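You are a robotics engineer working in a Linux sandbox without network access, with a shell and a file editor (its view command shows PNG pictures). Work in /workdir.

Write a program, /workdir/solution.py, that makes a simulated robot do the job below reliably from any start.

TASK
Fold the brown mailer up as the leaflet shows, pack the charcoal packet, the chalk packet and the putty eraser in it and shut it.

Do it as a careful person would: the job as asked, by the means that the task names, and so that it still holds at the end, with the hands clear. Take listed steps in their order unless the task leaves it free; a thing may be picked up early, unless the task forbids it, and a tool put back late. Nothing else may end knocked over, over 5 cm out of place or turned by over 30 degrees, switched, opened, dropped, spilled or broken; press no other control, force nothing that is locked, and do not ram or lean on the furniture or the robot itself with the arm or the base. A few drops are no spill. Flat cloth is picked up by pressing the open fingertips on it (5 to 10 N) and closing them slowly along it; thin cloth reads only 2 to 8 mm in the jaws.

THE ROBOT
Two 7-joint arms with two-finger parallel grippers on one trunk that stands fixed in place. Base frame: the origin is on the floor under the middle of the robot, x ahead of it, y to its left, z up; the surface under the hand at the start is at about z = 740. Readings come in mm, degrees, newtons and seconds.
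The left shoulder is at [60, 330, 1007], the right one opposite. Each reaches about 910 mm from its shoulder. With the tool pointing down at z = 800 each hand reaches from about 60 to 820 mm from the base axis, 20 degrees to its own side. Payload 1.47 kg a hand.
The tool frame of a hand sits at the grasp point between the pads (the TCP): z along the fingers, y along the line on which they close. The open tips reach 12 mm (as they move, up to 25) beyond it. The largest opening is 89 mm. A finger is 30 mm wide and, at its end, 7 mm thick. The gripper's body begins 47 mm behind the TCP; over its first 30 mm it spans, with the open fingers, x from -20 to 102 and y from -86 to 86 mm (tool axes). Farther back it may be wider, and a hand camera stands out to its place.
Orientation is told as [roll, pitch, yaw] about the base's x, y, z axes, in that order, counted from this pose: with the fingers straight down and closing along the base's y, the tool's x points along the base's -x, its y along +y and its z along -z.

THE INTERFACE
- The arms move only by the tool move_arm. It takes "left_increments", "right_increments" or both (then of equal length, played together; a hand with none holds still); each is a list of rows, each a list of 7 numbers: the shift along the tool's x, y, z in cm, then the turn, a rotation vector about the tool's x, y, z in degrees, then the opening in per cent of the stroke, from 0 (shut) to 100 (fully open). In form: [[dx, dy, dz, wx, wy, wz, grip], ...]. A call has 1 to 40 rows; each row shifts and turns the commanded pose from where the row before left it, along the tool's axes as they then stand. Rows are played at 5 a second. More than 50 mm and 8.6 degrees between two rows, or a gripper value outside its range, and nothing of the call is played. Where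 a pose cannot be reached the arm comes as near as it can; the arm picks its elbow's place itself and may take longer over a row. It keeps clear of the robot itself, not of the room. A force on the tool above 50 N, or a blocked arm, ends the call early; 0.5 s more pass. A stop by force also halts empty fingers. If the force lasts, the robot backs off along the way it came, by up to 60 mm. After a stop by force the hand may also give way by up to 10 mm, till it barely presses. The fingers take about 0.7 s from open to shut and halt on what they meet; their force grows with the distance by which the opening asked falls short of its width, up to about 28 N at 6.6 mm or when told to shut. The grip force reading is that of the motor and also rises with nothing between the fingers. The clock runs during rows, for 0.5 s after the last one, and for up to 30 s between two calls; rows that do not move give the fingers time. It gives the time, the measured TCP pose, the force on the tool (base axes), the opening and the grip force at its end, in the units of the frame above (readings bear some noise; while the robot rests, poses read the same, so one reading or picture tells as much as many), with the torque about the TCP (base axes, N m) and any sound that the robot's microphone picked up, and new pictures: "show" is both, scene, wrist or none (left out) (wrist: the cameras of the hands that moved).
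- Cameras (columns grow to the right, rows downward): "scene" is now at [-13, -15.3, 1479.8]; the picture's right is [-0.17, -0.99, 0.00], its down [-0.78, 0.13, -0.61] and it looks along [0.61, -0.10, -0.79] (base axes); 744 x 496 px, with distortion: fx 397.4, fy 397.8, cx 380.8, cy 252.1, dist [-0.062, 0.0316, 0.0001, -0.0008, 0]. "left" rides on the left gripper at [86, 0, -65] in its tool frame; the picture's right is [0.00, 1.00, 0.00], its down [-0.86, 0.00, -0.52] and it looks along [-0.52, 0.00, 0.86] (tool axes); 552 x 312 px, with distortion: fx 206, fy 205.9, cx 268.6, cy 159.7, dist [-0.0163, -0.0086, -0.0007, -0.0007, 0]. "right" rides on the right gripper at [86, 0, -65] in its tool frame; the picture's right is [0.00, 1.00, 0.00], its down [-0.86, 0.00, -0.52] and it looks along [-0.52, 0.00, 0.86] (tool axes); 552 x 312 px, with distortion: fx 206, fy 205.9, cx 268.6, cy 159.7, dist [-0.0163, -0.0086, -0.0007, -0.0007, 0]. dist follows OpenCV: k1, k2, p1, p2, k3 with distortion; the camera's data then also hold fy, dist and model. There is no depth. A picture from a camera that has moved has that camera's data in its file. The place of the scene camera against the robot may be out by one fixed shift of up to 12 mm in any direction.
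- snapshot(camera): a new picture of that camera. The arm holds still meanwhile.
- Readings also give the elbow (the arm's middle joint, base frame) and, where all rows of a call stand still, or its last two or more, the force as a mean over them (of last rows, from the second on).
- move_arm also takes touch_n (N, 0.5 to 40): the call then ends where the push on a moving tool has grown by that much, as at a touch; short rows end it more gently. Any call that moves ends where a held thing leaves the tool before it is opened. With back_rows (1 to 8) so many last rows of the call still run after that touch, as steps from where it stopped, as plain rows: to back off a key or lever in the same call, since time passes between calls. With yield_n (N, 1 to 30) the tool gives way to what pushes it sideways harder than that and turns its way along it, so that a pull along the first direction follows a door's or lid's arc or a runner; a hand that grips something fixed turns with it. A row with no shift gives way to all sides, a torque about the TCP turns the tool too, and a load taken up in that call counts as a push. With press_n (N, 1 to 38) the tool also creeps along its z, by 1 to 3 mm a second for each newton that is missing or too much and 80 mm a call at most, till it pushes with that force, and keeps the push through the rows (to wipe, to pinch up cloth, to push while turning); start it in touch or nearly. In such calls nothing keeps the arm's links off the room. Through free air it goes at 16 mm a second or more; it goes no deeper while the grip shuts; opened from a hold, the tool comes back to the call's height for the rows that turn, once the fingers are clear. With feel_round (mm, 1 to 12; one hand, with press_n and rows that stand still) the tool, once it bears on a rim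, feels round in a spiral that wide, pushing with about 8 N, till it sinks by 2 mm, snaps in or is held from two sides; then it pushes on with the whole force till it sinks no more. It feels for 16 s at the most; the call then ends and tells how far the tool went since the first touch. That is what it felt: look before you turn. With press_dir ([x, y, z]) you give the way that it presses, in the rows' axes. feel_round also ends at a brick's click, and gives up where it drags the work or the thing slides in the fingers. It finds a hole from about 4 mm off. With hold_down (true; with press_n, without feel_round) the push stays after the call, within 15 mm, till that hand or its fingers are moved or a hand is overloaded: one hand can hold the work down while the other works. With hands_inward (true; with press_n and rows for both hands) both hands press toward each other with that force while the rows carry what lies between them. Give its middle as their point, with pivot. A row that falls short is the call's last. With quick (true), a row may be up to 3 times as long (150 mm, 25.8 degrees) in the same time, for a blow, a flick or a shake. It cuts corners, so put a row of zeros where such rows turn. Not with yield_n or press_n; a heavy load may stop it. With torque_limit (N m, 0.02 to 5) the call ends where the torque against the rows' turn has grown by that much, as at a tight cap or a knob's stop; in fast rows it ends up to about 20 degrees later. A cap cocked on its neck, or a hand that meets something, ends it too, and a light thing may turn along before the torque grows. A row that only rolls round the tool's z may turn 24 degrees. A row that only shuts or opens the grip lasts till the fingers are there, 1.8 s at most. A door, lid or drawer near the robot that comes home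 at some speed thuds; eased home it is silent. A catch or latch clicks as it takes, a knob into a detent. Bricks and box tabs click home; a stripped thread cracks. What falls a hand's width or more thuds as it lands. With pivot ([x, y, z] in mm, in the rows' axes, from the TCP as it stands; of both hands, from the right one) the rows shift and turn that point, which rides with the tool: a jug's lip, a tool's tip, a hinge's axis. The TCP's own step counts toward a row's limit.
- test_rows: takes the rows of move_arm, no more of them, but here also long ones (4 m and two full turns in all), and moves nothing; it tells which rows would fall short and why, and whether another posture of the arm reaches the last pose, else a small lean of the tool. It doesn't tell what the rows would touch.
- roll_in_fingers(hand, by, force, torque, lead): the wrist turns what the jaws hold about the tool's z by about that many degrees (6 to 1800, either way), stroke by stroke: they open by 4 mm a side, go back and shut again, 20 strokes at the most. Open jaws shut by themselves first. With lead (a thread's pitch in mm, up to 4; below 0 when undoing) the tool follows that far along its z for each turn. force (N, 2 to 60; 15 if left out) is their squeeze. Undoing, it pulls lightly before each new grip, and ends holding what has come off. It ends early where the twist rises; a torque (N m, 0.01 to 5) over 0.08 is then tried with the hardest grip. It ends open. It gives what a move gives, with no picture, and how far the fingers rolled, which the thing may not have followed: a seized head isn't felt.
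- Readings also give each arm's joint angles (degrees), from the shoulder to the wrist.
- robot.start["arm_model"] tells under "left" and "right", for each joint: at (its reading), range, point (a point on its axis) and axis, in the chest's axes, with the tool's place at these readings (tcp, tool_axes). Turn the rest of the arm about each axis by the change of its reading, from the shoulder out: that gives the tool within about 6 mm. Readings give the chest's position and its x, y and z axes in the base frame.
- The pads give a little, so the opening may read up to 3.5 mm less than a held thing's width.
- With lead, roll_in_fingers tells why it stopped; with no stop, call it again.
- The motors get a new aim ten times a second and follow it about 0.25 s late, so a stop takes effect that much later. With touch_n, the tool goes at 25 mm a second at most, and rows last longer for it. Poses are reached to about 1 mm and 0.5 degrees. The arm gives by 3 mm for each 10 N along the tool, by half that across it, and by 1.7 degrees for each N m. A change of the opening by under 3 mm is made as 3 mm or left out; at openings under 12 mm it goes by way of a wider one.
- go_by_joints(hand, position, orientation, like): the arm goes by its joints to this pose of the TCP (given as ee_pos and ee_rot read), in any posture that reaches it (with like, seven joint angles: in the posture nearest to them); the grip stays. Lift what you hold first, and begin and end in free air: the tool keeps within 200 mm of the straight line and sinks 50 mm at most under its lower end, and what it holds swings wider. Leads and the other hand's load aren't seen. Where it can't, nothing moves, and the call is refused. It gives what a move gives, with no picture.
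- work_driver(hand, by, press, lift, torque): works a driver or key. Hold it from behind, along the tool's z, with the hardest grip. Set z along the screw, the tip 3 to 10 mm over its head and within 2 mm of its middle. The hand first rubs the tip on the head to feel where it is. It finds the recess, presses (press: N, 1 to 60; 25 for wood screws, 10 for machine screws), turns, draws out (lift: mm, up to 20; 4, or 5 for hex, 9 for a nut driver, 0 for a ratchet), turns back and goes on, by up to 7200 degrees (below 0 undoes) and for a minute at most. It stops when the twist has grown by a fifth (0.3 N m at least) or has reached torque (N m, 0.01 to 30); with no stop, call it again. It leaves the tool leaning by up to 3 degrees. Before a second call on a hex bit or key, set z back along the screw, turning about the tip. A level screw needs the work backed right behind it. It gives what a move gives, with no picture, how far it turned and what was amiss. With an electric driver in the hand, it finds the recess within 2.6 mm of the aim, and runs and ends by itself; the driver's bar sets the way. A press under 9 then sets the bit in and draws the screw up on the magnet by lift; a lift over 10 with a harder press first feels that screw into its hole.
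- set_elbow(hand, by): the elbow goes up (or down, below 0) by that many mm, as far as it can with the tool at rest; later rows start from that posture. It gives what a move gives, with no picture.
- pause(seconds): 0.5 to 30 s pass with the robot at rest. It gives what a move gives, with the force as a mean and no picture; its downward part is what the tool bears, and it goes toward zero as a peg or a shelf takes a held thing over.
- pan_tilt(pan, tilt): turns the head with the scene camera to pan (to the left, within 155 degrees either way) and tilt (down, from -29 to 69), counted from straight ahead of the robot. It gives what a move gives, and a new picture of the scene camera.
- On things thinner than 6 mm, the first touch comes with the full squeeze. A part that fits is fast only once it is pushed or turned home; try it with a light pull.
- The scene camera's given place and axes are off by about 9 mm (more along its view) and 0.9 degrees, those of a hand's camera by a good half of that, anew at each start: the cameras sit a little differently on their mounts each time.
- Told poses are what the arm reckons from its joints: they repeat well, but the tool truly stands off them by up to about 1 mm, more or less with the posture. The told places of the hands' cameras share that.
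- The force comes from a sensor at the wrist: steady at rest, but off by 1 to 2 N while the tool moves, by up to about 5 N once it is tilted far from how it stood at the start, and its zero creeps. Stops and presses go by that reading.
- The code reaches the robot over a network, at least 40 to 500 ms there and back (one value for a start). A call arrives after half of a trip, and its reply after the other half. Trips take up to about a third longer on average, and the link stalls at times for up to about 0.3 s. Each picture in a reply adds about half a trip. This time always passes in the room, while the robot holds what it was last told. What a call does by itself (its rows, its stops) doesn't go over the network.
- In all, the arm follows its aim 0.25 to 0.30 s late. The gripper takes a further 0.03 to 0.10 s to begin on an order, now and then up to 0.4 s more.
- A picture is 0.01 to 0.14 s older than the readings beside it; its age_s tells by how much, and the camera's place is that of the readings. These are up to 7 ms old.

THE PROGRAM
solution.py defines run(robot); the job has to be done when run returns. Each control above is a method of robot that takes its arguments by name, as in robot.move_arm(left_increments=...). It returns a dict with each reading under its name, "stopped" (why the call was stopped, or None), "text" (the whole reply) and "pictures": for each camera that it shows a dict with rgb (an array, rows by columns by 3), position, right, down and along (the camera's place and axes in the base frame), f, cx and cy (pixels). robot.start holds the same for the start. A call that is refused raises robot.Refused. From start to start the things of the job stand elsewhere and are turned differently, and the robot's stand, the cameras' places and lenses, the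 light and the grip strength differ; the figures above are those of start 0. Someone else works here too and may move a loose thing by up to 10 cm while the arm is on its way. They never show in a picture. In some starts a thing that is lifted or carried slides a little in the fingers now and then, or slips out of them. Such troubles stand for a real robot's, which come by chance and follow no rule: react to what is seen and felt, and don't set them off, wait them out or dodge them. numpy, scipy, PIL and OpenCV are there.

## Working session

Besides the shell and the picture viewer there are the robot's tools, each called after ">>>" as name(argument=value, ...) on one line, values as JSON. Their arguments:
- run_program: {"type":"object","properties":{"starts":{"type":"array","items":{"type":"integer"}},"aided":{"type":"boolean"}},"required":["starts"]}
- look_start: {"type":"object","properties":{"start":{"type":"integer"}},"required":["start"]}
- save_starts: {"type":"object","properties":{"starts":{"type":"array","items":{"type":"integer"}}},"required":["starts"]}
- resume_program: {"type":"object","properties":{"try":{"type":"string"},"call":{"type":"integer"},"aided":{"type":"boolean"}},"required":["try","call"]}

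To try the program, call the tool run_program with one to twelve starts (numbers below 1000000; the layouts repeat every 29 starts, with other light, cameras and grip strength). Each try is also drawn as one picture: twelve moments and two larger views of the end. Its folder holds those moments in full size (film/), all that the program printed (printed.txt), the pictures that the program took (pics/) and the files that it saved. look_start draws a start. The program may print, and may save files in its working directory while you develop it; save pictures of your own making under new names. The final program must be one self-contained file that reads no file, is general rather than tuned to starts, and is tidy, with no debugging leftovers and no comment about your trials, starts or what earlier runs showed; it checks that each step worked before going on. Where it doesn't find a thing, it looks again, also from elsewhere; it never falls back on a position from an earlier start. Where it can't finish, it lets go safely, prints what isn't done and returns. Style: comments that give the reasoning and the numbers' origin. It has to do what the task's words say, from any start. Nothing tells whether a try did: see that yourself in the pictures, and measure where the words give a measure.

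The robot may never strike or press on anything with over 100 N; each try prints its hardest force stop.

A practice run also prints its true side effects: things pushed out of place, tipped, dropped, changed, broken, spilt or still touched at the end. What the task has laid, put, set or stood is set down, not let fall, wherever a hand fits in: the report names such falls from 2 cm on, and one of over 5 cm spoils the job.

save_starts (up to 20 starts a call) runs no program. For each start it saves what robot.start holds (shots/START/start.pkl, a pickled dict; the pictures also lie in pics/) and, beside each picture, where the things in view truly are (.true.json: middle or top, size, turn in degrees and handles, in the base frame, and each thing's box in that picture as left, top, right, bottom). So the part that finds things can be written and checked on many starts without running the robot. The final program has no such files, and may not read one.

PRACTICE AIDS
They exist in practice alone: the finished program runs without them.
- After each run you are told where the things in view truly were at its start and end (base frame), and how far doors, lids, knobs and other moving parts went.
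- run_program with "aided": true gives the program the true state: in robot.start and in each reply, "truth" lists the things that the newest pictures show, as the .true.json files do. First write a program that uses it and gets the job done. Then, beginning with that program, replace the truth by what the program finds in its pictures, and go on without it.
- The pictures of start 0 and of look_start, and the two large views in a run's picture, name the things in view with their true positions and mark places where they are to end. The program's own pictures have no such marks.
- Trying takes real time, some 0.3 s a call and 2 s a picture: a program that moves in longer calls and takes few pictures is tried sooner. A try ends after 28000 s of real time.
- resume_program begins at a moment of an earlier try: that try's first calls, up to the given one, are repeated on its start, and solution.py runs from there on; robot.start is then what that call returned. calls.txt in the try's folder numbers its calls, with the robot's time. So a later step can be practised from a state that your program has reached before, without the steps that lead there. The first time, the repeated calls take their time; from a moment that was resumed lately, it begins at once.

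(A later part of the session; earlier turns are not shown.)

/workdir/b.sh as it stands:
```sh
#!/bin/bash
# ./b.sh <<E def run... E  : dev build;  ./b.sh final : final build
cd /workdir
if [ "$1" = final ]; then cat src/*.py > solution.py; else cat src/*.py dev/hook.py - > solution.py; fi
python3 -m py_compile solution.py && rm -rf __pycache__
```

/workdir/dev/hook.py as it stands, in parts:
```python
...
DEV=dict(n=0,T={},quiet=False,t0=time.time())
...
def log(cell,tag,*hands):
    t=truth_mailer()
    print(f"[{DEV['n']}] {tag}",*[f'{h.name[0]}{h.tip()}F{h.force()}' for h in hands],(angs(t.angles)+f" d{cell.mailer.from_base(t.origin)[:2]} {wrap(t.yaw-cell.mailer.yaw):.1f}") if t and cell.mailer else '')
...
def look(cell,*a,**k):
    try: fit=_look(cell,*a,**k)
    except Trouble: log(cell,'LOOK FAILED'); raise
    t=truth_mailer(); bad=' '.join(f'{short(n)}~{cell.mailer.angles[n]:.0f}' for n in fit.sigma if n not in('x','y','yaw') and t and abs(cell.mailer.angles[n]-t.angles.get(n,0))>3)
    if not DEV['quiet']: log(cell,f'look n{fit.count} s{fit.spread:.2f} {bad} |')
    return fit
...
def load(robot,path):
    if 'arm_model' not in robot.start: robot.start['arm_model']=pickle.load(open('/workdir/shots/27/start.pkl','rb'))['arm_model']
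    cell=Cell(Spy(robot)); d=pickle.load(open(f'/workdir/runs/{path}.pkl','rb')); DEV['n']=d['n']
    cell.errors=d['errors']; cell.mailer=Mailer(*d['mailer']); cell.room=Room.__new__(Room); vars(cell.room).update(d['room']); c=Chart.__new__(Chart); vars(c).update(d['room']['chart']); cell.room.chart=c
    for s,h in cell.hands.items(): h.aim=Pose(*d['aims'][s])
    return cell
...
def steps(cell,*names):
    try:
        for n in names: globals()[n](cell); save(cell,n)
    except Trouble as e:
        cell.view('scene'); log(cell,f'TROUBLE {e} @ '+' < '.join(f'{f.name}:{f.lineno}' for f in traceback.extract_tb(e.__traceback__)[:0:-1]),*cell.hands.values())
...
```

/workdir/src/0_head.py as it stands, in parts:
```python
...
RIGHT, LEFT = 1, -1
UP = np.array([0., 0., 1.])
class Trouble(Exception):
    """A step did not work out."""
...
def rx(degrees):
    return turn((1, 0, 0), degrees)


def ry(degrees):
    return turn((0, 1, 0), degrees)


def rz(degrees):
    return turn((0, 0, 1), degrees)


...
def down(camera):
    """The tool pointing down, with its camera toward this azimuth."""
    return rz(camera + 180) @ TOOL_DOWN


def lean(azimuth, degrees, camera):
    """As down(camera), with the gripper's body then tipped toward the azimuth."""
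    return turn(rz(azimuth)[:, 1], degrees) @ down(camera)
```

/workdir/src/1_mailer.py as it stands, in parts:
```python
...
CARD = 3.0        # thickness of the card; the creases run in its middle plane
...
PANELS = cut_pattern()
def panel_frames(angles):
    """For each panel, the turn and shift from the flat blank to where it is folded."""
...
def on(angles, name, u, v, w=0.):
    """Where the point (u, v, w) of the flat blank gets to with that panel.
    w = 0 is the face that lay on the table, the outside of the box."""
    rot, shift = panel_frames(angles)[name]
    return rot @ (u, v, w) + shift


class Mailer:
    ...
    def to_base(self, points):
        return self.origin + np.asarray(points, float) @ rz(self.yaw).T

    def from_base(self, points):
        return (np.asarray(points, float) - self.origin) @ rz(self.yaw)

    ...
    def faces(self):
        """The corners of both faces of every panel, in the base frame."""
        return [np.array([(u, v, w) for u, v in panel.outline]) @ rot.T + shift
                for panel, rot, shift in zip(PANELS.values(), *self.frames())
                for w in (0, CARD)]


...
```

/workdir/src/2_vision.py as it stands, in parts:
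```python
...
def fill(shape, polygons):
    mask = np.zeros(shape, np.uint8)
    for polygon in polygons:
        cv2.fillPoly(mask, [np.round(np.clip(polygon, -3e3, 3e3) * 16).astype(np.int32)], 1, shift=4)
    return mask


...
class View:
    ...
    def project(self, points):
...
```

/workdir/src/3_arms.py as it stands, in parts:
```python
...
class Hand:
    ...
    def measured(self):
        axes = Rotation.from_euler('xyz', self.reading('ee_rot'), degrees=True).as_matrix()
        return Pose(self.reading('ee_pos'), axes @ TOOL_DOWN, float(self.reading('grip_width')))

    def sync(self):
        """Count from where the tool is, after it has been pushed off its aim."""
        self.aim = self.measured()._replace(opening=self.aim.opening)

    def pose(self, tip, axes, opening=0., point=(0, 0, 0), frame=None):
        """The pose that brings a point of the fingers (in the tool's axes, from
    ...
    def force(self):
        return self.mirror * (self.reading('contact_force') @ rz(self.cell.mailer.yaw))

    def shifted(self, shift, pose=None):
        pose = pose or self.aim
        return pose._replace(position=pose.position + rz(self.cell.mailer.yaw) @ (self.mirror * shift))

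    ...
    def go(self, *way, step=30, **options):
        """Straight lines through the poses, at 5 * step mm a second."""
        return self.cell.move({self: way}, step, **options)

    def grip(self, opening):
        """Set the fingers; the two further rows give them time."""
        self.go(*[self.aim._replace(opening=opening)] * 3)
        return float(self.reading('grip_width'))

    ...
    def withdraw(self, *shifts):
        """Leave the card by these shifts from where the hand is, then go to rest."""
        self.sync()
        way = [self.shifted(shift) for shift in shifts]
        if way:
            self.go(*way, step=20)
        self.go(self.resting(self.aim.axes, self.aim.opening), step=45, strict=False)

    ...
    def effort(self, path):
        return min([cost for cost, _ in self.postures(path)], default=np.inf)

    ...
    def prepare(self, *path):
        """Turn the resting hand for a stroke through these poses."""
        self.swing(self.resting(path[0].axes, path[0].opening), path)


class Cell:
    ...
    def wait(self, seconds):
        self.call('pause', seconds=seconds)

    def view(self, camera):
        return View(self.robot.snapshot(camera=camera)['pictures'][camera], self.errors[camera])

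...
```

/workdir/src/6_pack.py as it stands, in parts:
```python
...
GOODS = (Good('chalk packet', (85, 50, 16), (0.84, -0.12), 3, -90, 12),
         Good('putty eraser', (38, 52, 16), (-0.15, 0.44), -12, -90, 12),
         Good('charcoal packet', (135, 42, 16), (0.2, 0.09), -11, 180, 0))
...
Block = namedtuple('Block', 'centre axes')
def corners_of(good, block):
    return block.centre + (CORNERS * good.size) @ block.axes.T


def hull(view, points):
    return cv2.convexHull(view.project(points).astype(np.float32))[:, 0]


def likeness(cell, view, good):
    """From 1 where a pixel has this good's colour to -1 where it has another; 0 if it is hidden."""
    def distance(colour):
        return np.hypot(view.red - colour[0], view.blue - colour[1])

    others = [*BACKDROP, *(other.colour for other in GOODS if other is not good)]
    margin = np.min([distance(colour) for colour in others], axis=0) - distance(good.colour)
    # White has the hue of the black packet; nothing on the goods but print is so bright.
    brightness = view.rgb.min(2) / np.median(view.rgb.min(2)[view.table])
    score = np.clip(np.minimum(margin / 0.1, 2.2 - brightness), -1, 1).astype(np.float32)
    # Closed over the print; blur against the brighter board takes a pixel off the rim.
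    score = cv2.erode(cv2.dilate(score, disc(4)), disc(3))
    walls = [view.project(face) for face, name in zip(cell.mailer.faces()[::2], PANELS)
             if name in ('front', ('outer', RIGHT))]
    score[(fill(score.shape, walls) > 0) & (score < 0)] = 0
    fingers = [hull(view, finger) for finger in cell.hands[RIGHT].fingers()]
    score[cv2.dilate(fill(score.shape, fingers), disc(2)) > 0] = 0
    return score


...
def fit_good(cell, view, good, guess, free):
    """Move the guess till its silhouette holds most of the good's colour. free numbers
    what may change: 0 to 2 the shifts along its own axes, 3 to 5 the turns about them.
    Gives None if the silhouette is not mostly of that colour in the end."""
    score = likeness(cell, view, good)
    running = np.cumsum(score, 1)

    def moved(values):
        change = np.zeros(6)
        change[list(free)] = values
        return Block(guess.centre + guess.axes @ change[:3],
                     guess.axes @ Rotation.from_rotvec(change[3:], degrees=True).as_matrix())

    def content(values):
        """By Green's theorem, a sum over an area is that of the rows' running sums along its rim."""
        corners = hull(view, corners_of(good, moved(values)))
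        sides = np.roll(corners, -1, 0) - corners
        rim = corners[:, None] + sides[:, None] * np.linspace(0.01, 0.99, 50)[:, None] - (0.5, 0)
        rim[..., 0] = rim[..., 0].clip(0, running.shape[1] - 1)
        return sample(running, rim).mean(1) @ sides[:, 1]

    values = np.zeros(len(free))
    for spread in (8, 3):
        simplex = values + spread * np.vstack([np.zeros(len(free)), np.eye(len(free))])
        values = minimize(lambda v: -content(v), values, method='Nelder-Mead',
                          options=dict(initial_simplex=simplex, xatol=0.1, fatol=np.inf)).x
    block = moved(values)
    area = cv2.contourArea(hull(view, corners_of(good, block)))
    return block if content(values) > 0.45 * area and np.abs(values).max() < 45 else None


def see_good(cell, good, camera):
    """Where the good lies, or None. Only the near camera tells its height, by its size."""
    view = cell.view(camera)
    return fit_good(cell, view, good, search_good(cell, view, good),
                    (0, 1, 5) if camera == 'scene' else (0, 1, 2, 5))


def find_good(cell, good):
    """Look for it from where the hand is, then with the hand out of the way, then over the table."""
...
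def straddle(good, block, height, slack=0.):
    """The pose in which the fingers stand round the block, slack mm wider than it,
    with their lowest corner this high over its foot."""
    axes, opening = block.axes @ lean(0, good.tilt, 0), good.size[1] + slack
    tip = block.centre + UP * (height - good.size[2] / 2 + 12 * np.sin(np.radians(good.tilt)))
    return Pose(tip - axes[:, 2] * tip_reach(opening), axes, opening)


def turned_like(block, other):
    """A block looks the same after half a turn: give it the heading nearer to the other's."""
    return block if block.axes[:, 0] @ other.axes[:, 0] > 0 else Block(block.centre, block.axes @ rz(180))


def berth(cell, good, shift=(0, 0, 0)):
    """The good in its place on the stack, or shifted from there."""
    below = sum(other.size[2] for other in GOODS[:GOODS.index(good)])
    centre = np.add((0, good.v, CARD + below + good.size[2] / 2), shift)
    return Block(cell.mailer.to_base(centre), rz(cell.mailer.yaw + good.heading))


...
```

```bash
cd /workdir && python3 - <<'E'
p='src/6_pack.py'; s=open(p).read()
s=s.replace('''    walls = [view.project(face) for face, name in zip(cell.mailer.faces()[::2], PANELS)
             if name in ('front', ('outer', RIGHT))]
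    score[(fill(score.shape, walls) > 0) & (score < 0)] = 0
''','')
s=s.replace('''    score = likeness(cell, view, good)
    running = np.cumsum(score, 1)
''','''    score = likeness(cell, view, good)
    if inside_box(cell, guess.centre):  # the walls may hide a part of it
        walls = [view.project(face) for face, name in zip(cell.mailer.faces()[::2], PANELS)
                 if name in ('front', ('outer', RIGHT), ('outer', LEFT))]
        score[(fill(score.shape, walls) > 0) & (score < 0)] = 0
    running = np.cumsum(score, 1)
''')
s=s.replace('''def hull(view, points):''','''def inside_box(cell, point):
    return (np.abs(cell.mailer.from_base(point)) < (85, 50, 74)).all()


def hull(view, points):''')
s=s.replace("content(values) > 0.45 * area","content(values) > 0.4 * area")
i=s.index('def berth(')
s=s[:i]+'''def berth(cell, good):
    """The good in its place on the stack."""
    below = sum(other.size[2] for other in GOODS[:GOODS.index(good)])
    return Block(cell.mailer.to_base((0, good.v, CARD + below + good.size[2] / 2)),
                 rz(cell.mailer.yaw + good.heading))


def aloft(cell, good, u=0., w=95.):
    """The good carried with its foot at the height w, well before the lid."""
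    return Block(cell.mailer.to_base((u, -35, w + good.size[2] / 2)), berth(cell, good).axes)


def lies_right(cell, good, block):
    """Under the next good's middle, and clear of where the wings and the tuck come down."""
    u, v, _ = cell.mailer.from_base(corners_of(good, block)).T
    return (np.linalg.norm((block.centre - berth(cell, good).centre)[:2]) < 14
            and np.abs(u).max() < 73 and v.min() > -45)


def pick_up(cell, good, block, slack):
    """Gives where the good lay."""
    hand = cell.hands[RIGHT]

    def path(block):
        return [straddle(good, block, 110, 20), straddle(good, block, 0),
                straddle(good, aloft(cell, good), 0), straddle(good, berth(cell, good), 0)]

    if inside_box(cell, block.centre):
        block, heights = turned_like(block, berth(cell, good)), (80,)
        hand.prepare(*path(berth(cell, good)))
        hand.go(straddle(good, aloft(cell, good, w=160), 0, 20), straddle(good, aloft(cell, good), 0, 20))
    else:
        block, heights = min((block, Block(block.centre, block.axes @ rz(180))),
                             key=lambda option: hand.effort(path(option))), (110, 45)
        hand.prepare(*path(block))
        hand.go(straddle(good, block, 170, 20))
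    # It may be moved while the hand comes, so it is looked at again from each height.
    for height in (*heights, None):
        seen = see_good(cell, good, 'right')
        if not seen or not height and np.linalg.norm((seen.centre - block.centre)[:2]) > 12:
            raise Trouble(f'the {good.name} has moved')
        block = turned_like(seen, block)
        if height:
            hand.go(straddle(good, block, height, 20))
    hand.go(straddle(good, block, heights[-1] - 15, slack), step=10)
    hand.go(straddle(good, block, -10, slack), step=4, touch_n=4)
    if hand.measured().position[2] > straddle(good, block, 9, slack).position[2]:
        raise Trouble(f'the fingers do not get down beside the {good.name}')
    hand.go(hand.shifted((0, 0, 1.5 + 0.15 * slack)))  # closing lengthens the fingers
    # 3 mm under its width the pads hold it firmly, and do not crush it.
    if not abs(hand.grip(good.size[1] - 3) - good.size[1]) < 3.5:
        raise Trouble(f'the {good.name} is not between the fingers')
    return block


def lower_and_open(hand, good, depth):
    """Down until the good or the fingers touch."""
    hand.go(hand.shifted((0, 0, -depth)), step=4, touch_n=4, holding=True)
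    hand.grip(good.size[1] + 6)


def set_down(cell, good, origin):
    hand = cell.hands[RIGHT]

    def carry(*way):
        hand.go(*way, step=25, holding=True)

    def holding_at(block, height=0.):
        return straddle(good, block, height + 2, -3)

    # It stays low over the table as long as may be, so that a slip does no harm.
    if cell.mailer.from_base(origin.centre)[0] > 200:
        carry(holding_at(origin, 28), holding_at(aloft(cell, good, 230, 37)))
        look(cell)
    for attempt in range(3):
        carry(hand.shifted((0, 0, 100 - hand.tip()[2])), holding_at(aloft(cell, good)))
        # It may have slid or swung between the pads.
        held = fit_good(cell, cell.view('right'), good, aloft(cell, good), (0, 1, 2, 4))
        if not held:
            raise Trouble(f'the {good.name} has slipped out')
        hangs = hand.tip()[2] - cell.mailer.from_base(corners_of(good, held))[:, 2].min()
        u, v, w = cell.mailer.from_base(berth(cell, good).centre) - UP * good.size[2] / 2
        shift = (u, v, 98) - cell.mailer.from_base(held.centre)
        carry(hand.shifted(shift))
        hand.go(hand.shifted((0, 0, w - 110)), step=4, touch_n=4, holding=True)
        if hand.tip()[2] - hangs < w + 8:
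            hand.grip(good.size[1] + 6)
            return
    carry(hand.shifted((0, 0, 100 - hand.tip()[2])), holding_at(origin, 100), holding_at(origin, 15))
    lower_and_open(hand, good, 25)
    raise Trouble(f'the {good.name} does not go into the box')


def pack_good(cell, good):
    hand = cell.hands[RIGHT]
    block = None
    for slack in (9, 9, 5, 12, 5, 9):  # a neighbour may lie close, or the good askew
        try:
            block = block or find_good(cell, good)
            if not lies_right(cell, good, block):
                set_down(cell, good, pick_up(cell, good, block, slack))
        except Trouble as trouble:
            print(f'{trouble}; trying again')
            hand.sync()
            hand.grip(good.size[1] + 6)
        hand.go(hand.shifted((0, 0, max(100 - hand.tip()[2], 0))), step=15)
        block = None
        if inside_box(cell, cell.mailer.to_base(hand.tip() * (1, 1, 0))):
            block = fit_good(cell, cell.view('right'), good, berth(cell, good), (0, 1, 5))
            hand.withdraw((0, -35, 50), (200, -35, 70))
        else:
            hand.withdraw((0, 0, 70))
        if block and lies_right(cell, good, block):
            return
    raise Trouble(f'the {good.name} is not in its place in the box')


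def pack(cell):
    for good in GOODS:
        pack_good(cell, good)
'''
s=s.replace('''def lower_and_open(hand, good, depth):
    """Down until the good or the fingers touch."""
    hand.go(hand.shifted((0, 0, -depth)), step=4, touch_n=4, holding=True)
    hand.grip(good.size[1] + 6)


''','').replace("    lower_and_open(hand, good, 25)\n","    hand.go(holding_at(origin, -10), step=4, touch_n=4, holding=True)\n")
open(p,'w').write(s)
E
cat > src/7_shut.py <<'E'
# ------------------------------------------------------------------- shutting

def pinch_side_wall(cell, hand):
    """Hold the box by a side wall, leaning forward out of the other hand's way."""
    axes = rx(25) @ down(-90)

    def at(back, opening):
        return hand.pose((90.5, -16, 56) - axes[:, 2] * back, axes, opening)

    hand.prepare(at(140, 24), at(0, 0))
    hand.go(at(140, 24))
    look(cell)
    hand.go(at(140, 24), at(0, 24), step=15)
    if not 6 < hand.grip(0) < 13:
        raise Trouble(f'the {hand.name} hand has missed the side wall')


def leave_side_wall(hand):
    hand.grip(24)
    hand.withdraw((0, -25, 55), (120, -60, 120))


def fold_tuck(cell, hand):
    """Pinch the tuck from the side and roll the wrist with it about its crease."""
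    def at(angle, opening=0., back=0.):
        angles = {**cell.mailer.angles, 'lid': 2 * (angle > 0), 'tuck': angle}
        axes = rx(angle + angles['lid']) @ ry(78) @ down(0)
        return hand.pose(on(angles, 'tuck', 56, 266, CARD / 2) - axes[:, 2] * back, axes, opening)

    hand.prepare(at(0, 40, 90), at(0), at(45), at(90), at(132))
    hand.go(at(0, 40, 90))
    hand.go(at(0, 40), step=15)
    if not 1 < hand.grip(0) < 6:
        raise Trouble('the fingers have missed the tuck')
    hand.go(*map(at, range(6, 133, 6)), step=8)
    cell.wait(20)
    hand.go(*map(at, range(126, 77, -6)), step=8)
    hand.grip(24)
    hand.withdraw((80, 0, 15))
    cell.mailer.angles['tuck'] = 78


def fold_wing(cell, hand):
    """The shut fingers push the wing round from behind. It has to rest a little past
    square, to pass inside the side wall; the lid gives way under the push."""
    def at(angle, along=40., off=1.):
        lid = np.interp(angle, (0, 20, 90, 160), (0, 6, 0, -7))
        tip = on({**cell.mailer.angles, ('wing', 1): angle, 'lid': lid}, ('wing', 1), 82 + along, 160, -off)
        azimuth = np.interp(angle, (0, 160), (12, -45))
        corner = (np.interp(angle, (20, 70), (0, 11)), -np.interp(angle, (90, 150), (5, 2)), 0)
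        return hand.pose(tip, lean(azimuth, 50, azimuth + 180), 0, corner)

    def outside():
        return hand.shifted((0, 0, 40), at(0, 110, 26))

    hand.prepare(outside(), at(0), at(80), at(160))
    hand.go(outside(), at(0, 40, 21), step=20)
    hand.go(*map(at, range(0, 161, 8)), step=8)
    cell.wait(10)
    hand.go(*map(at, range(152, 79, -12)), at(80, off=70), step=12)
    hand.withdraw((60, 0, 60))
    cell.mailer.angles['wing', hand.side] = 96


def fold_lid_flaps(cell):
    right, left = cell.hands[RIGHT], cell.hands[LEFT]
    pinch_side_wall(cell, right)
    fold_tuck(cell, left)
    fold_wing(cell, left)
    leave_side_wall(right)
    pinch_side_wall(cell, left)
    fold_wing(cell, right)
    leave_side_wall(left)


def shut_lid(cell):
    """One open hand rides on the lid and the tuck like a saddle. It keeps the tuck
    bent in while it brings the lid down, so that the tuck passes inside the front wall."""
    hand = cell.hands[LEFT]

    def saddle(lid, tuck, tilt, along):
        angles = {**cell.mailer.angles, 'lid': lid, 'tuck': tuck}
        front = on(angles, 'tuck', 0, 224 + along)
        rot, shift = panel_frames(angles)['lid']
        across = rx(tilt)[:, 1]
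        opening = (shift - front) @ rot[:, 2] / (across @ rot[:, 2])
        return hand.pose(front + across * opening / 2, rx(tilt) @ down(0), opening)

    def rear_finger(lid, opening, tilt, off=0.):
        tip = on({**cell.mailer.angles, 'lid': lid}, 'lid', 0, 199.5, -off)
        return hand.pose(tip, rx(tilt) @ down(0), opening, (0, -opening / 2, 0))

    def over(shift, opening):
        return hand.shifted(shift, saddle(0, 78, 0, 46))._replace(opening=opening)

    def fingertip(w):
        return hand.pose((0, -33, w), rx(12) @ down(0))

    hand.prepare(over((120, 0, 110), 70), over((0, 0, 60), 70), saddle(52, 116, 25, 42), fingertip(72))
    hand.go(over((120, 0, 110), 70))
    look(cell)
    hand.go(over((0, 0, 110), 70), over((0, 0, 60), 70), over((0, 6, 12), 62), saddle(0, 90, 0, 46), step=15)
    for place in ((0, 116, 0, 48), (15, 116, 10, 46), (30, 116, 18, 44), (42, 116, 22, 42), (52, 116, 25, 40), (60, 114, 28, 34)):
        hand.go(saddle(*place), step=4)
        cell.view('scene'); log(cell, place, hand)
    for place in ((64, 75, 26), (72, 85, 20), (80, 88, 15), (88, 88, 12)):
        hand.go(rear_finger(*place), step=3)
        cell.view('scene'); log(cell, place, hand)
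    hand.go(rear_finger(88, 88, 12, 60), step=8)
    cell.mailer.angles.update(lid=80, tuck=90)
    hand.go(fingertip(140))
    look(cell, {'lid': 6})
    hand.go(fingertip(110), step=10)
    hand.go(fingertip(70), step=3, touch_n=8)
    cell.view('scene'); log(cell, 'pressed', hand)
    hand.withdraw((0, 0, 60))
    cell.mailer.angles['lid'] = 90
    look(cell, {'lid': 6})
E
./b.sh <<'E'
def run(robot):
    DEV['aided']=True
    cell=load(robot,'071_start7/state_free')
    steps(cell,'pack','fold_lid_flaps','shut_lid')
E
tail -3 runs/071_start7/calls.txt; sed -n 253,262p runs/071_start7/calls.txt
```

```text
315 650.4 s move_arm
316 652.6 s move_arm
317 652.9 s snapshot
253 568.4 s move_arm
254 570.0 s move_arm
255 573.2 s move_arm
256 574.5 s move_arm
257 574.8 s snapshot
258 575.2 s snapshot
259 575.7 s snapshot
260 576.2 s snapshot
261 576.8 s snapshot
262 579.1 s move_arm
```

>>> resume_program(try="071_start7", call=259, aided=true)

```text
start 7: the program ran to its end; ended at 982 s after 241 calls; force stops 0; side effects: none; picture: runs/072_start7/film.png
truly, at the start (base frame, mm): brown mailer middle [299.0, 194.0, 741.0], turned -82.0 degrees; charcoal packet middle [462.0, -105.0, 757.0], turned 15.0 degrees; brown mailer inside top [303.0, 195.0, 743.0], turned -82.0 degrees; chalk packet middle [480.0, -189.0, 757.0], turned 12.0 degrees; putty eraser middle [497.0, -269.0, 757.0], turned 9.0 degrees; brown mailer lid middle [472.0, 219.0, 741.0], turned to -0.0 degrees (shut 90.0, open 0.0); brown mailer left lid wing middle [455.0, 326.0, 741.0], turned to 0.0 degrees (shut 90.0, open 0.0); goods board middle [479.0, -185.0, 750.0], turned 12.0 degrees; brown mailer tuck flap middle [554.0, 231.0, 741.0], turned to -0.0 degrees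 (shut 90.0, open 0.0); brown mailer back wall middle [386.0, 207.0, 741.0], turned to -0.0 degrees (shut 90.0, open 0.0); brown mailer left back ear middle [369.0, 318.0, 741.0], turned to 0.0 degrees (shut 90.0, open 0.0); brown mailer right lid wing middle [486.0, 111.0, 741.0], turned to 0.0 degrees (shut 90.0, open 0.0); brown mailer right back ear middle [401.0, 95.0, 741.0], turned to 0.0 degrees (shut 90.0, open 0.0); brown mailer left outer wall middle [281.0, 323.0, 741.0], turned to -0.0 degrees (shut 90.0, open 0.0); brown mailer left wall top middle [275.0, 362.0, 741.0], turned to 0.0 degrees (shut 90.0, open 0.0); mailer leaflet middle [759.0, 194.0, 873.0], turned -88.0 degrees
truly, at the end (base frame, mm): brown mailer left wall top middle [414.0, 298.0, 814.0], turned to 92.4 degrees (shut 90.0, open 0.0); brown mailer right wall top middle [414.0, 117.0, 815.0], turned to 81.2 degrees (shut 90.0, open 0.0); brown mailer left outer wall middle [414.0, 301.0, 778.0], turned to 89.6 degrees (shut 90.0, open 0.0); brown mailer left inner wall middle [414.0, 294.0, 779.0], turned to 87.0 degrees (shut 90.0, open 0.0); brown mailer right outer wall middle [414.0, 114.0, 778.0], turned to 89.7 degrees (shut 90.0, open 0.0); brown mailer right lid wing middle [417.0, 129.0, 786.0], turned to 98.1 degrees (shut 90.0, open 0.0); goods board middle [479.0, -185.0, 750.0], turned 12.0 degrees; brown mailer lid middle [414.0, 207.0, 812.0], turned to 91.4 degrees (shut 90.0, open 0.0); brown mailer front wall middle [362.0, 207.0, 778.0], turned to 89.3 degrees (shut 90.0, open 0.0); brown mailer back wall middle [465.0, 208.0, 778.0], turned to 91.0 degrees (shut 90.0, open 0.0)
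truly, parts that move: brown mailer lid turns from 90 (shut) to 0 (open) degrees: -0 at the start, -5.4 to 91.5 on the way, 91.4 at the end; brown mailer left lid wing turns from 90 (shut) to 0 (open) degrees: 0 at the start, -7.2 to 165.7 on the way, 99 at the end; brown mailer tuck flap turns from 90 (shut) to 0 (open) degrees: -0 at the start, -0 to 132.5 on the way, 88.2 at the end; brown mailer back wall turns from 90 (shut) to 0 (open) degrees: -0 at the start, -0 to 91.1 on the way, 91 at the end; brown mailer left back ear turns from 90 (shut) to 0 (open) degrees: 0 at the start, 0 to 89.5 on the way, 89.5 at the end; brown mailer right lid wing turns from 90 (shut) to 0 (open) degrees: 0 at the start, 0 to 164.3 on the way, 98.1 at the end; brown mailer right back ear turns from 90 (shut) to 0 (open) degrees: 0 at the start, 0 to 89.5 on the way, 89.5 at the end; brown mailer left outer wall turns from 90 (shut) to 0 (open) degrees: -0 at the start, -0 to 90 on the way, 89.6 at the end
90 Lo90 Lt94 Li86 Lw-7 d[-0.1  0.4] -0.4
[430] held r[ 91.2 -14.5  55.8]F[ 0.7  0.7 -0.6] l[ 51.4  38.3 102.4]F[-0.2 -0.9  0.2] F90 L-3 T79 Ro90 Rt81 Ri99 Rbe90 Rfe90 Lo90 Lt94 Li86 Lw166 d[1.  0.9] -0.7
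[443] look n394 s0.41  | B89 F90 T79 Ro90 Rt81 Ri98 Rfe90 Lo90 Lt94 Li86 Lw99 d[-0.1 -0.7] -0.4
[452] held r[ 52.1  38.  103.1]F[ 2.3 -2.  -1.7] l[ 90.9 -16.5  55.7]F[-0.   1.  -0.4] B89 F90 L-3 T78 Ro90 Rt81 Ri98 Rw164 Lo90 Lt93 Li87 Lw99 d[-1.3  0.7] 0.4
== fold_lid_flaps done at call 458 t=924s real=612s
[465] look n479 s0.43  | B89 F90 T78 Ro90 Rt81 Ri98 Rw98 Lo90 Lt92 Li87 Lw99 d[ 0.3 -1.5] 0.4
[468] (0, 116, 0, 48) l[ -0.7  32.8 155.8]F[ 0.6 -1.6  3. ] B89 F90 L3 T114 Ro90 Rt81 Ri98 Rw98 Lo90 Lt92 Li87 Lbe90 Lw99 d[ 0.3 -1.5] 0.4
[470] (15, 116, 10, 46) l[ -1.1  13.9 148.6]F[-1.3 -1.5  4.9] B90 F90 L14 T114 Ro90 Rt81 Ri98 Rw98 Lo90 Lt92 Li87 Lbe90 Lw99 d[ 0.5 -0.9] 0.6
[472] (30, 116, 18, 44) l[ -0.7  -2.  134. ]F[-0.7 -0.7  3.5] B91 F90 L27 T114 Ro90 Rt81 Ri98 Rw98 Lo90 Lt92 Li87 Lfe90 Lw99 d[0.3 2.3] 0.6
[474] (42, 116, 22, 42) l[ -1.  -10.2 121.6]F[-1.6 -0.8  4.2] B91 F90 L38 T114 Ro90 Rt81 Ri98 Rw98 Lo90 Lt92 Li87 Lfe90 Lw99 d[0.5 3.1] 0.6
[476] (52, 116, 25, 40) l[ -0.8 -15.9 109.1]F[-1.  -0.9  4.2] B91 F90 L48 T114 Ro90 Rt81 Ri98 Rw98 Lo90 Lt92 Li87 Lfe90 Lw99 d[0.5 3.1] 0.6
   >477 move stopped in row 3 (left hand): the held thing left the tool; the commanded pose is now the measured one
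[479] (60, 114, 28, 34) l[ -0.1 -21.3 101.9]F[-1.5  0.3  1.2] B91 F90 L55 T114 Ro90 Rt81 Ri98 Rw98 Lo90 Lt92 Li87 Lfe90 Lw99 d[-0.5  0.3] -0.1
[481] (64, 75, 26) l[  0.  -47.2  94.6]F[ 0.  -0.1  2.5] B91 F89 L56 T109 Ro90 Rt81 Ri98 Rw98 Lo90 Lt92 Li87 Lfe90 Lw99 d[ 0.3 -8.7] -0.1
[483] (72, 85, 20) l[ -0.3 -57.4  86.4]F[-0.6  0.8  2.3] B91 F89 L65 T107 Ro90 Rt81 Ri98 Rw98 Lo90 Lt92 Li87 Lfe90 Lw99 d[ 0.1 -8.9] 0.0
[485] (80, 88, 15) l[ -0.7 -63.   80.3]F[-1.8  0.1  2.5] B91 F89 L73 T103 Ro90 Rt81 Ri98 Rw98 Lo90 Lt92 Li87 Lfe90 Lw99 d[ 0.1 -9.1] -0.2
[487] (88, 88, 12) l[  0.1 -64.9  71.7]F[-0.4 -1.1  2.1] B91 F89 L84 T96 Ro90 Rt81 Ri98 Rw98 Lo90 Lt92 Li87 Lfe90 Lw99 d[ 0.1 -9.1] -0.2
[492] look n393 s0.45 L~85 | B91 F89 L74 T103 Ro90 Rt81 Ri98 Rw98 Lo90 Lt92 Li87 Lfe90 Lw99 d[0.  1.4] -0.6
[495] pressed l[  0.1 -33.4  72.8]F[ 0.3 -0.3  1.8] B91 F89 L92 T88 Ro90 Rt81 Rfe90 Rw98 Lo90 Lt92 Li87 Lw99 d[0.  1.4] -0.6
[500] look n425 s0.36 L~95 | B91 F89 L91 T88 Ro90 Rt81 Rfe90 Rw98 Lo90 Lt92 Li87 Lw99 d[-0.1  0.3] -0.0
== shut_lid done at call 500 t=981s real=715s
```

```bash
cd /workdir && head -60 runs/072_start7/printed.txt | cut -c1-220
```

```text
[261] fit chalk (0, 1, 2, 5) err[-2.3  1.7  4.4] 0.2 pitch0.0/0 [394.1  65.6  21.4]
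[267] fit chalk (0, 1, 2, 5) err[-1.9 -0.7  5.3] 0.3 pitch0.0/0 [396.4  66.   22.3]
[270] fit chalk (0, 1, 2, 5) err[-1.2 -0.7  4.4] 0.1 pitch0.0/0 [396.5  66.6  21.4]
[273] fit chalk (0, 1, 2, 5) err[-0.6 -0.3  1.9] 0.2 pitch0.0/0 [396.1  67.2  18.9]
[281] look n309 s0.30  | F90 Ro90 Rt82 Ri97 Rbe90 Lo90 Lt94 Li86 d[ 0.3 -0.5] -0.3
[284] fit chalk (0, 1, 2, 4) err[ 0.2 -0.3  1.2] -0.0 pitch-0.1/0 [ -0.5 -37.  105.2]
[290] fit chalk (0, 1, 5) err[ 2.  -0.4  0. ] -0.7 pitch0.0/0 [ 0.7  5.8 11. ]
[294] fit putty (0, 1, 2, 5) err[ 3.6 -3.4 -1.6] -0.5 pitch0.0/0 [479.7  88.5  15.4]
[300] fit putty (0, 1, 2, 5) err[ 0.7 -1.3 -1. ] -0.4 pitch0.0/0 [477.6  85.6  16. ]
[303] fit putty (0, 1, 2, 5) err[ 1.  -1.3 -1.6] -0.2 pitch0.0/0 [477.6  85.9  15.4]
[306] fit putty (0, 1, 2, 5) err[ 1.1 -1.   0.1] 0.0 pitch0.0/0 [477.3  86.   17.1]
[314] look n309 s0.30  | F90 Ro90 Rt82 Ri97 Rbe90 Lo90 Lt94 Li86 d[ 0.3 -0.2] 0.1
[317] fit putty (0, 1, 2, 4) err[0.6 0.3 0.3] -0.1 pitch-0.2/2 [ -0.8 -36.5 102.3]
[323] fit putty (0, 1, 5) err[ 1.7 -0.7  0. ] -0.2 pitch0.0/0 [  0.3 -10.4  27. ]
[327] fit charc (0, 1, 2, 5) err[ 2.  -0.8  0.4] 0.2 pitch0.0/0 [313.2  52.2  17.4]
[333] fit charc (0, 1, 2, 5) err[-1.7 -1.3  5.9] 0.8 pitch0.0/0 [313.8  48.5  22.9]
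[336] fit charc (0, 1, 2, 5) err[-0.3 -0.4  2.6] 0.7 pitch0.0/0 [312.9  49.9  19.6]
[339] fit charc (0, 1, 2, 5) err[ 0.6 -0.1  1.6] 0.5 pitch0.0/0 [312.5  50.8  18.6]
[347] look n242 s0.28  | F90 Ro90 Rt82 Ri97 Rbe90 Lo90 Lt94 Li86 d[-0.  -0.3] -0.1
[350] fit charc (0, 1, 2, 4) err[ 2.3 -0.4  1.8] 0.0 pitch1.4/0 [ -1.2 -33.8 106.8]
[355] fit charc (0, 1, 2, 4) err[ 1.3 -0.7  1.1] 0.0 pitch-0.2/1 [ -0.8 -34.8 105.1]
[360] fit charc (0, 1, 2, 4) err[ 0.7 -0.3  1.3] 0.0 pitch-0.3/0 [ -0.2 -34.4 105.3]
the charcoal packet does not go into the box; trying again
[370] fit charc (0, 1, 2, 5) err[ 1.7 -0.5  1.4] 0.3 pitch0.0/0 [312.9  50.3  18.4]
[376] fit charc (0, 1, 2, 5) err[-0.4 -0.9  5.4] 0.2 pitch0.0/0 [313.4  48.3  22.4]
[379] fit charc (0, 1, 2, 5) err[ 0.2 -0.4  2.8] 0.4 pitch0.0/0 [312.8  48.9  19.8]
[382] fit charc (0, 1, 2, 5) err[ 1.1 -0.1  2.2] 0.1 pitch0.0/0 [312.6  49.8  19.2]
[390] look n262 s0.33  | F90 Ro90 Rt82 Ri97 Rbe90 Lo90 Lt94 Li86 d[-0.  -0.4] -0.1
[393] fit charc (0, 1, 2, 4) err[ 2.7 -0.6  1.4] 0.4 pitch0.4/0 [  0.8 -32.7 105.4]
[399] fit charc (0, 1, 5) err[ 0.5 -1.5  0. ] -0.6 pitch0.0/0 [  0.2 -10.8  43. ]
== pack done at call 401 t=772s real=289s
[408] look n342 s0.40  | F89 L-2 Ro90 Rt82 Ri97 Rbe90 Rfe90 Lt94 d[-0.4 -0.7] -0.2
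[419] held r[ 90.7 -14.4  55.9]F[-0.8  1.1 -0.2] l[ 55.6  20.8 145.1]F[-0.6 -0.9 -0.3] F89 L2 T132 Ro90 Rt81 Ri99 Rbe90 Rfe90 Lo90 Lt94 Li86 Lw-7 d[-0.1  0.4] -0.4
[430] held r[ 91.2 -14.5  55.8]F[ 0.7  0.7 -0.6] l[ 51.4  38.3 102.4]F[-0.2 -0.9  0.2] F90 L-3 T79 Ro90 Rt81 Ri99 Rbe90 Rfe90 Lo90 Lt94 Li86 Lw166 d[1.  0.9] -0.7
[443] look n394 s0.41  | B89 F90 T79 Ro90 Rt81 Ri98 Rfe90 Lo90 Lt94 Li86 Lw99 d[-0.1 -0.7] -0.4
[452] held r[ 52.1  38.  103.1]F[ 2.3 -2.  -1.7] l[ 90.9 -16.5  55.7]F[-0.   1.  -0.4] B89 F90 L-3 T78 Ro90 Rt81 Ri98 Rw164 Lo90 Lt93 Li87 Lw99 d[-1.3  0.7] 0.4
== fold_lid_flaps done at call 458 t=924s real=612s
[465] look n479 s0.43  | B89 F90 T78 Ro90 Rt81 Ri98 Rw98 Lo90 Lt92 Li87 Lw99 d[ 0.3 -1.5] 0.4
[468] (0, 116, 0, 48) l[ -0.7  32.8 155.8]F[ 0.6 -1.6  3. ] B89 F90 L3 T114 Ro90 Rt81 Ri98 Rw98 Lo90 Lt92 Li87 Lbe90 Lw99 d[ 0.3 -1.5] 0.4
[470] (15, 116, 10, 46) l[ -1.1  13.9 148.6]F[-1.3 -1.5  4.9] B90 F90 L14 T114 Ro90 Rt81 Ri98 Rw98 Lo90 Lt92 Li87 Lbe90 Lw99 d[ 0.5 -0.9] 0.6
[472] (30, 116, 18, 44) l[ -0.7  -2.  134. ]F[-0.7 -0.7  3.5] B91 F90 L27 T114 Ro90 Rt81 Ri98 Rw98 Lo90 Lt92 Li87 Lfe90 Lw99 d[0.3 2.3] 0.6
[474] (42, 116, 22, 42) l[ -1.  -10.2 121.6]F[-1.6 -0.8  4.2] B91 F90 L38 T114 Ro90 Rt81 Ri98 Rw98 Lo90 Lt92 Li87 Lfe90 Lw99 d[0.5 3.1] 0.6
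[476] (52, 116, 25, 40) l[ -0.8 -15.9 109.1]F[-1.  -0.9  4.2] B91 F90 L48 T114 Ro90 Rt81 Ri98 Rw98 Lo90 Lt92 Li87 Lfe90 Lw99 d[0.5 3.1] 0.6
   >477 move stopped in row 3 (left hand): the held thing left the tool; the commanded pose is now the measured one
[479] (60, 114, 28, 34) l[ -0.1 -21.3 101.9]F[-1.5  0.3  1.2] B91 F90 L55 T114 Ro90 Rt81 Ri98 Rw98 Lo90 Lt92 Li87 Lfe90 Lw99 d[-0.5  0.3] -0.1
[481] (64, 75, 26) l[  0.  -47.2  94.6]F[ 0.  -0.1  2.5] B91 F89 L56 T109 Ro90 Rt81 Ri98 Rw98 Lo90 Lt92 Li87 Lfe90 Lw99 d[ 0.3 -8.7] -0.1
[483] (72, 85, 20) l[ -0.3 -57.4  86.4]F[-0.6  0.8  2.3] B91 F89 L65 T107 Ro90 Rt81 Ri98 Rw98 Lo90 Lt92 Li87 Lfe90 Lw99 d[ 0.1 -8.9] 0.0
[485] (80, 88, 15) l[ -0.7 -63.   80.3]F[-1.8  0.1  2.5] B91 F89 L73 T103 Ro90 Rt81 Ri98 Rw98 Lo90 Lt92 Li87 Lfe90 Lw99 d[ 0.1 -9.1] -0.2
[487] (88, 88, 12) l[  0.1 -64.9  71.7]F[-0.4 -1.1  2.1] B91 F89 L84 T96 Ro90 Rt81 Ri98 Rw98 Lo90 Lt92 Li87 Lfe90 Lw99 d[ 0.1 -9.1] -0.2
[492] look n393 s0.45 L~85 | B91 F89 L74 T103 Ro90 Rt81 Ri98 Rw98 Lo90 Lt92 Li87 Lfe90 Lw99 d[0.  1.4] -0.6
[495] pressed l[  0.1 -33.4  72.8]F[ 0.3 -0.3  1.8] B91 F89 L92 T88 Ro90 Rt81 Rfe90 Rw98 Lo90 Lt92 Li87 Lw99 d[0.  1.4] -0.6
[500] look n425 s0.36 L~95 | B91 F89 L91 T88 Ro90 Rt81 Rfe90 Rw98 Lo90 Lt92 Li87 Lw99 d[-0.1  0.3] -0.0
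== shut_lid done at call 500 t=981s real=715s
```

View /workdir/runs/072_start7/film.png

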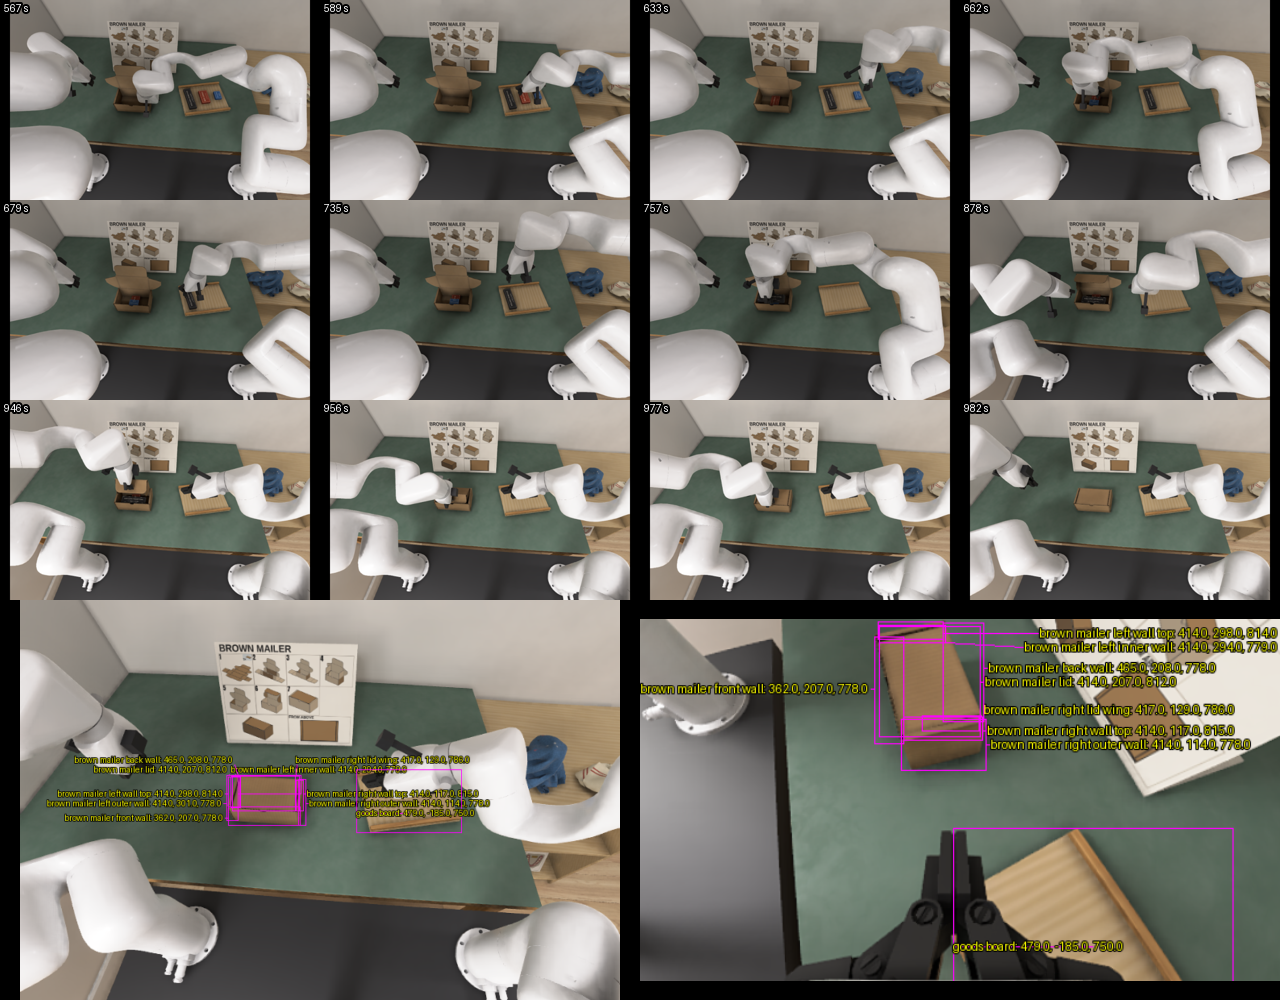

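```bash
cd /workdir && ./b.sh <<'E'
def run(robot):
    cell=load(robot,'071_start7/state_free'); hand=cell.hands[RIGHT]; good=GOODS[2]
    hand.sync(); hand.aim=hand.aim._replace(opening=39); cell.hands[LEFT].sync()
    for v in (-17,-14,-11,-8,-4):
        hand.go(hand.pose((0,v,95),down(180),39))
        for w in (60,50,44,40,37):
            t=hand.go(hand.pose((0,v,w),down(180),39),step=4); cell.wait(.5)
            if np.abs(hand.force()).max()>8: break
        hand.go(hand.pose((0,v,95),down(180),39),step=8)
E
```

```text
(no output)
```

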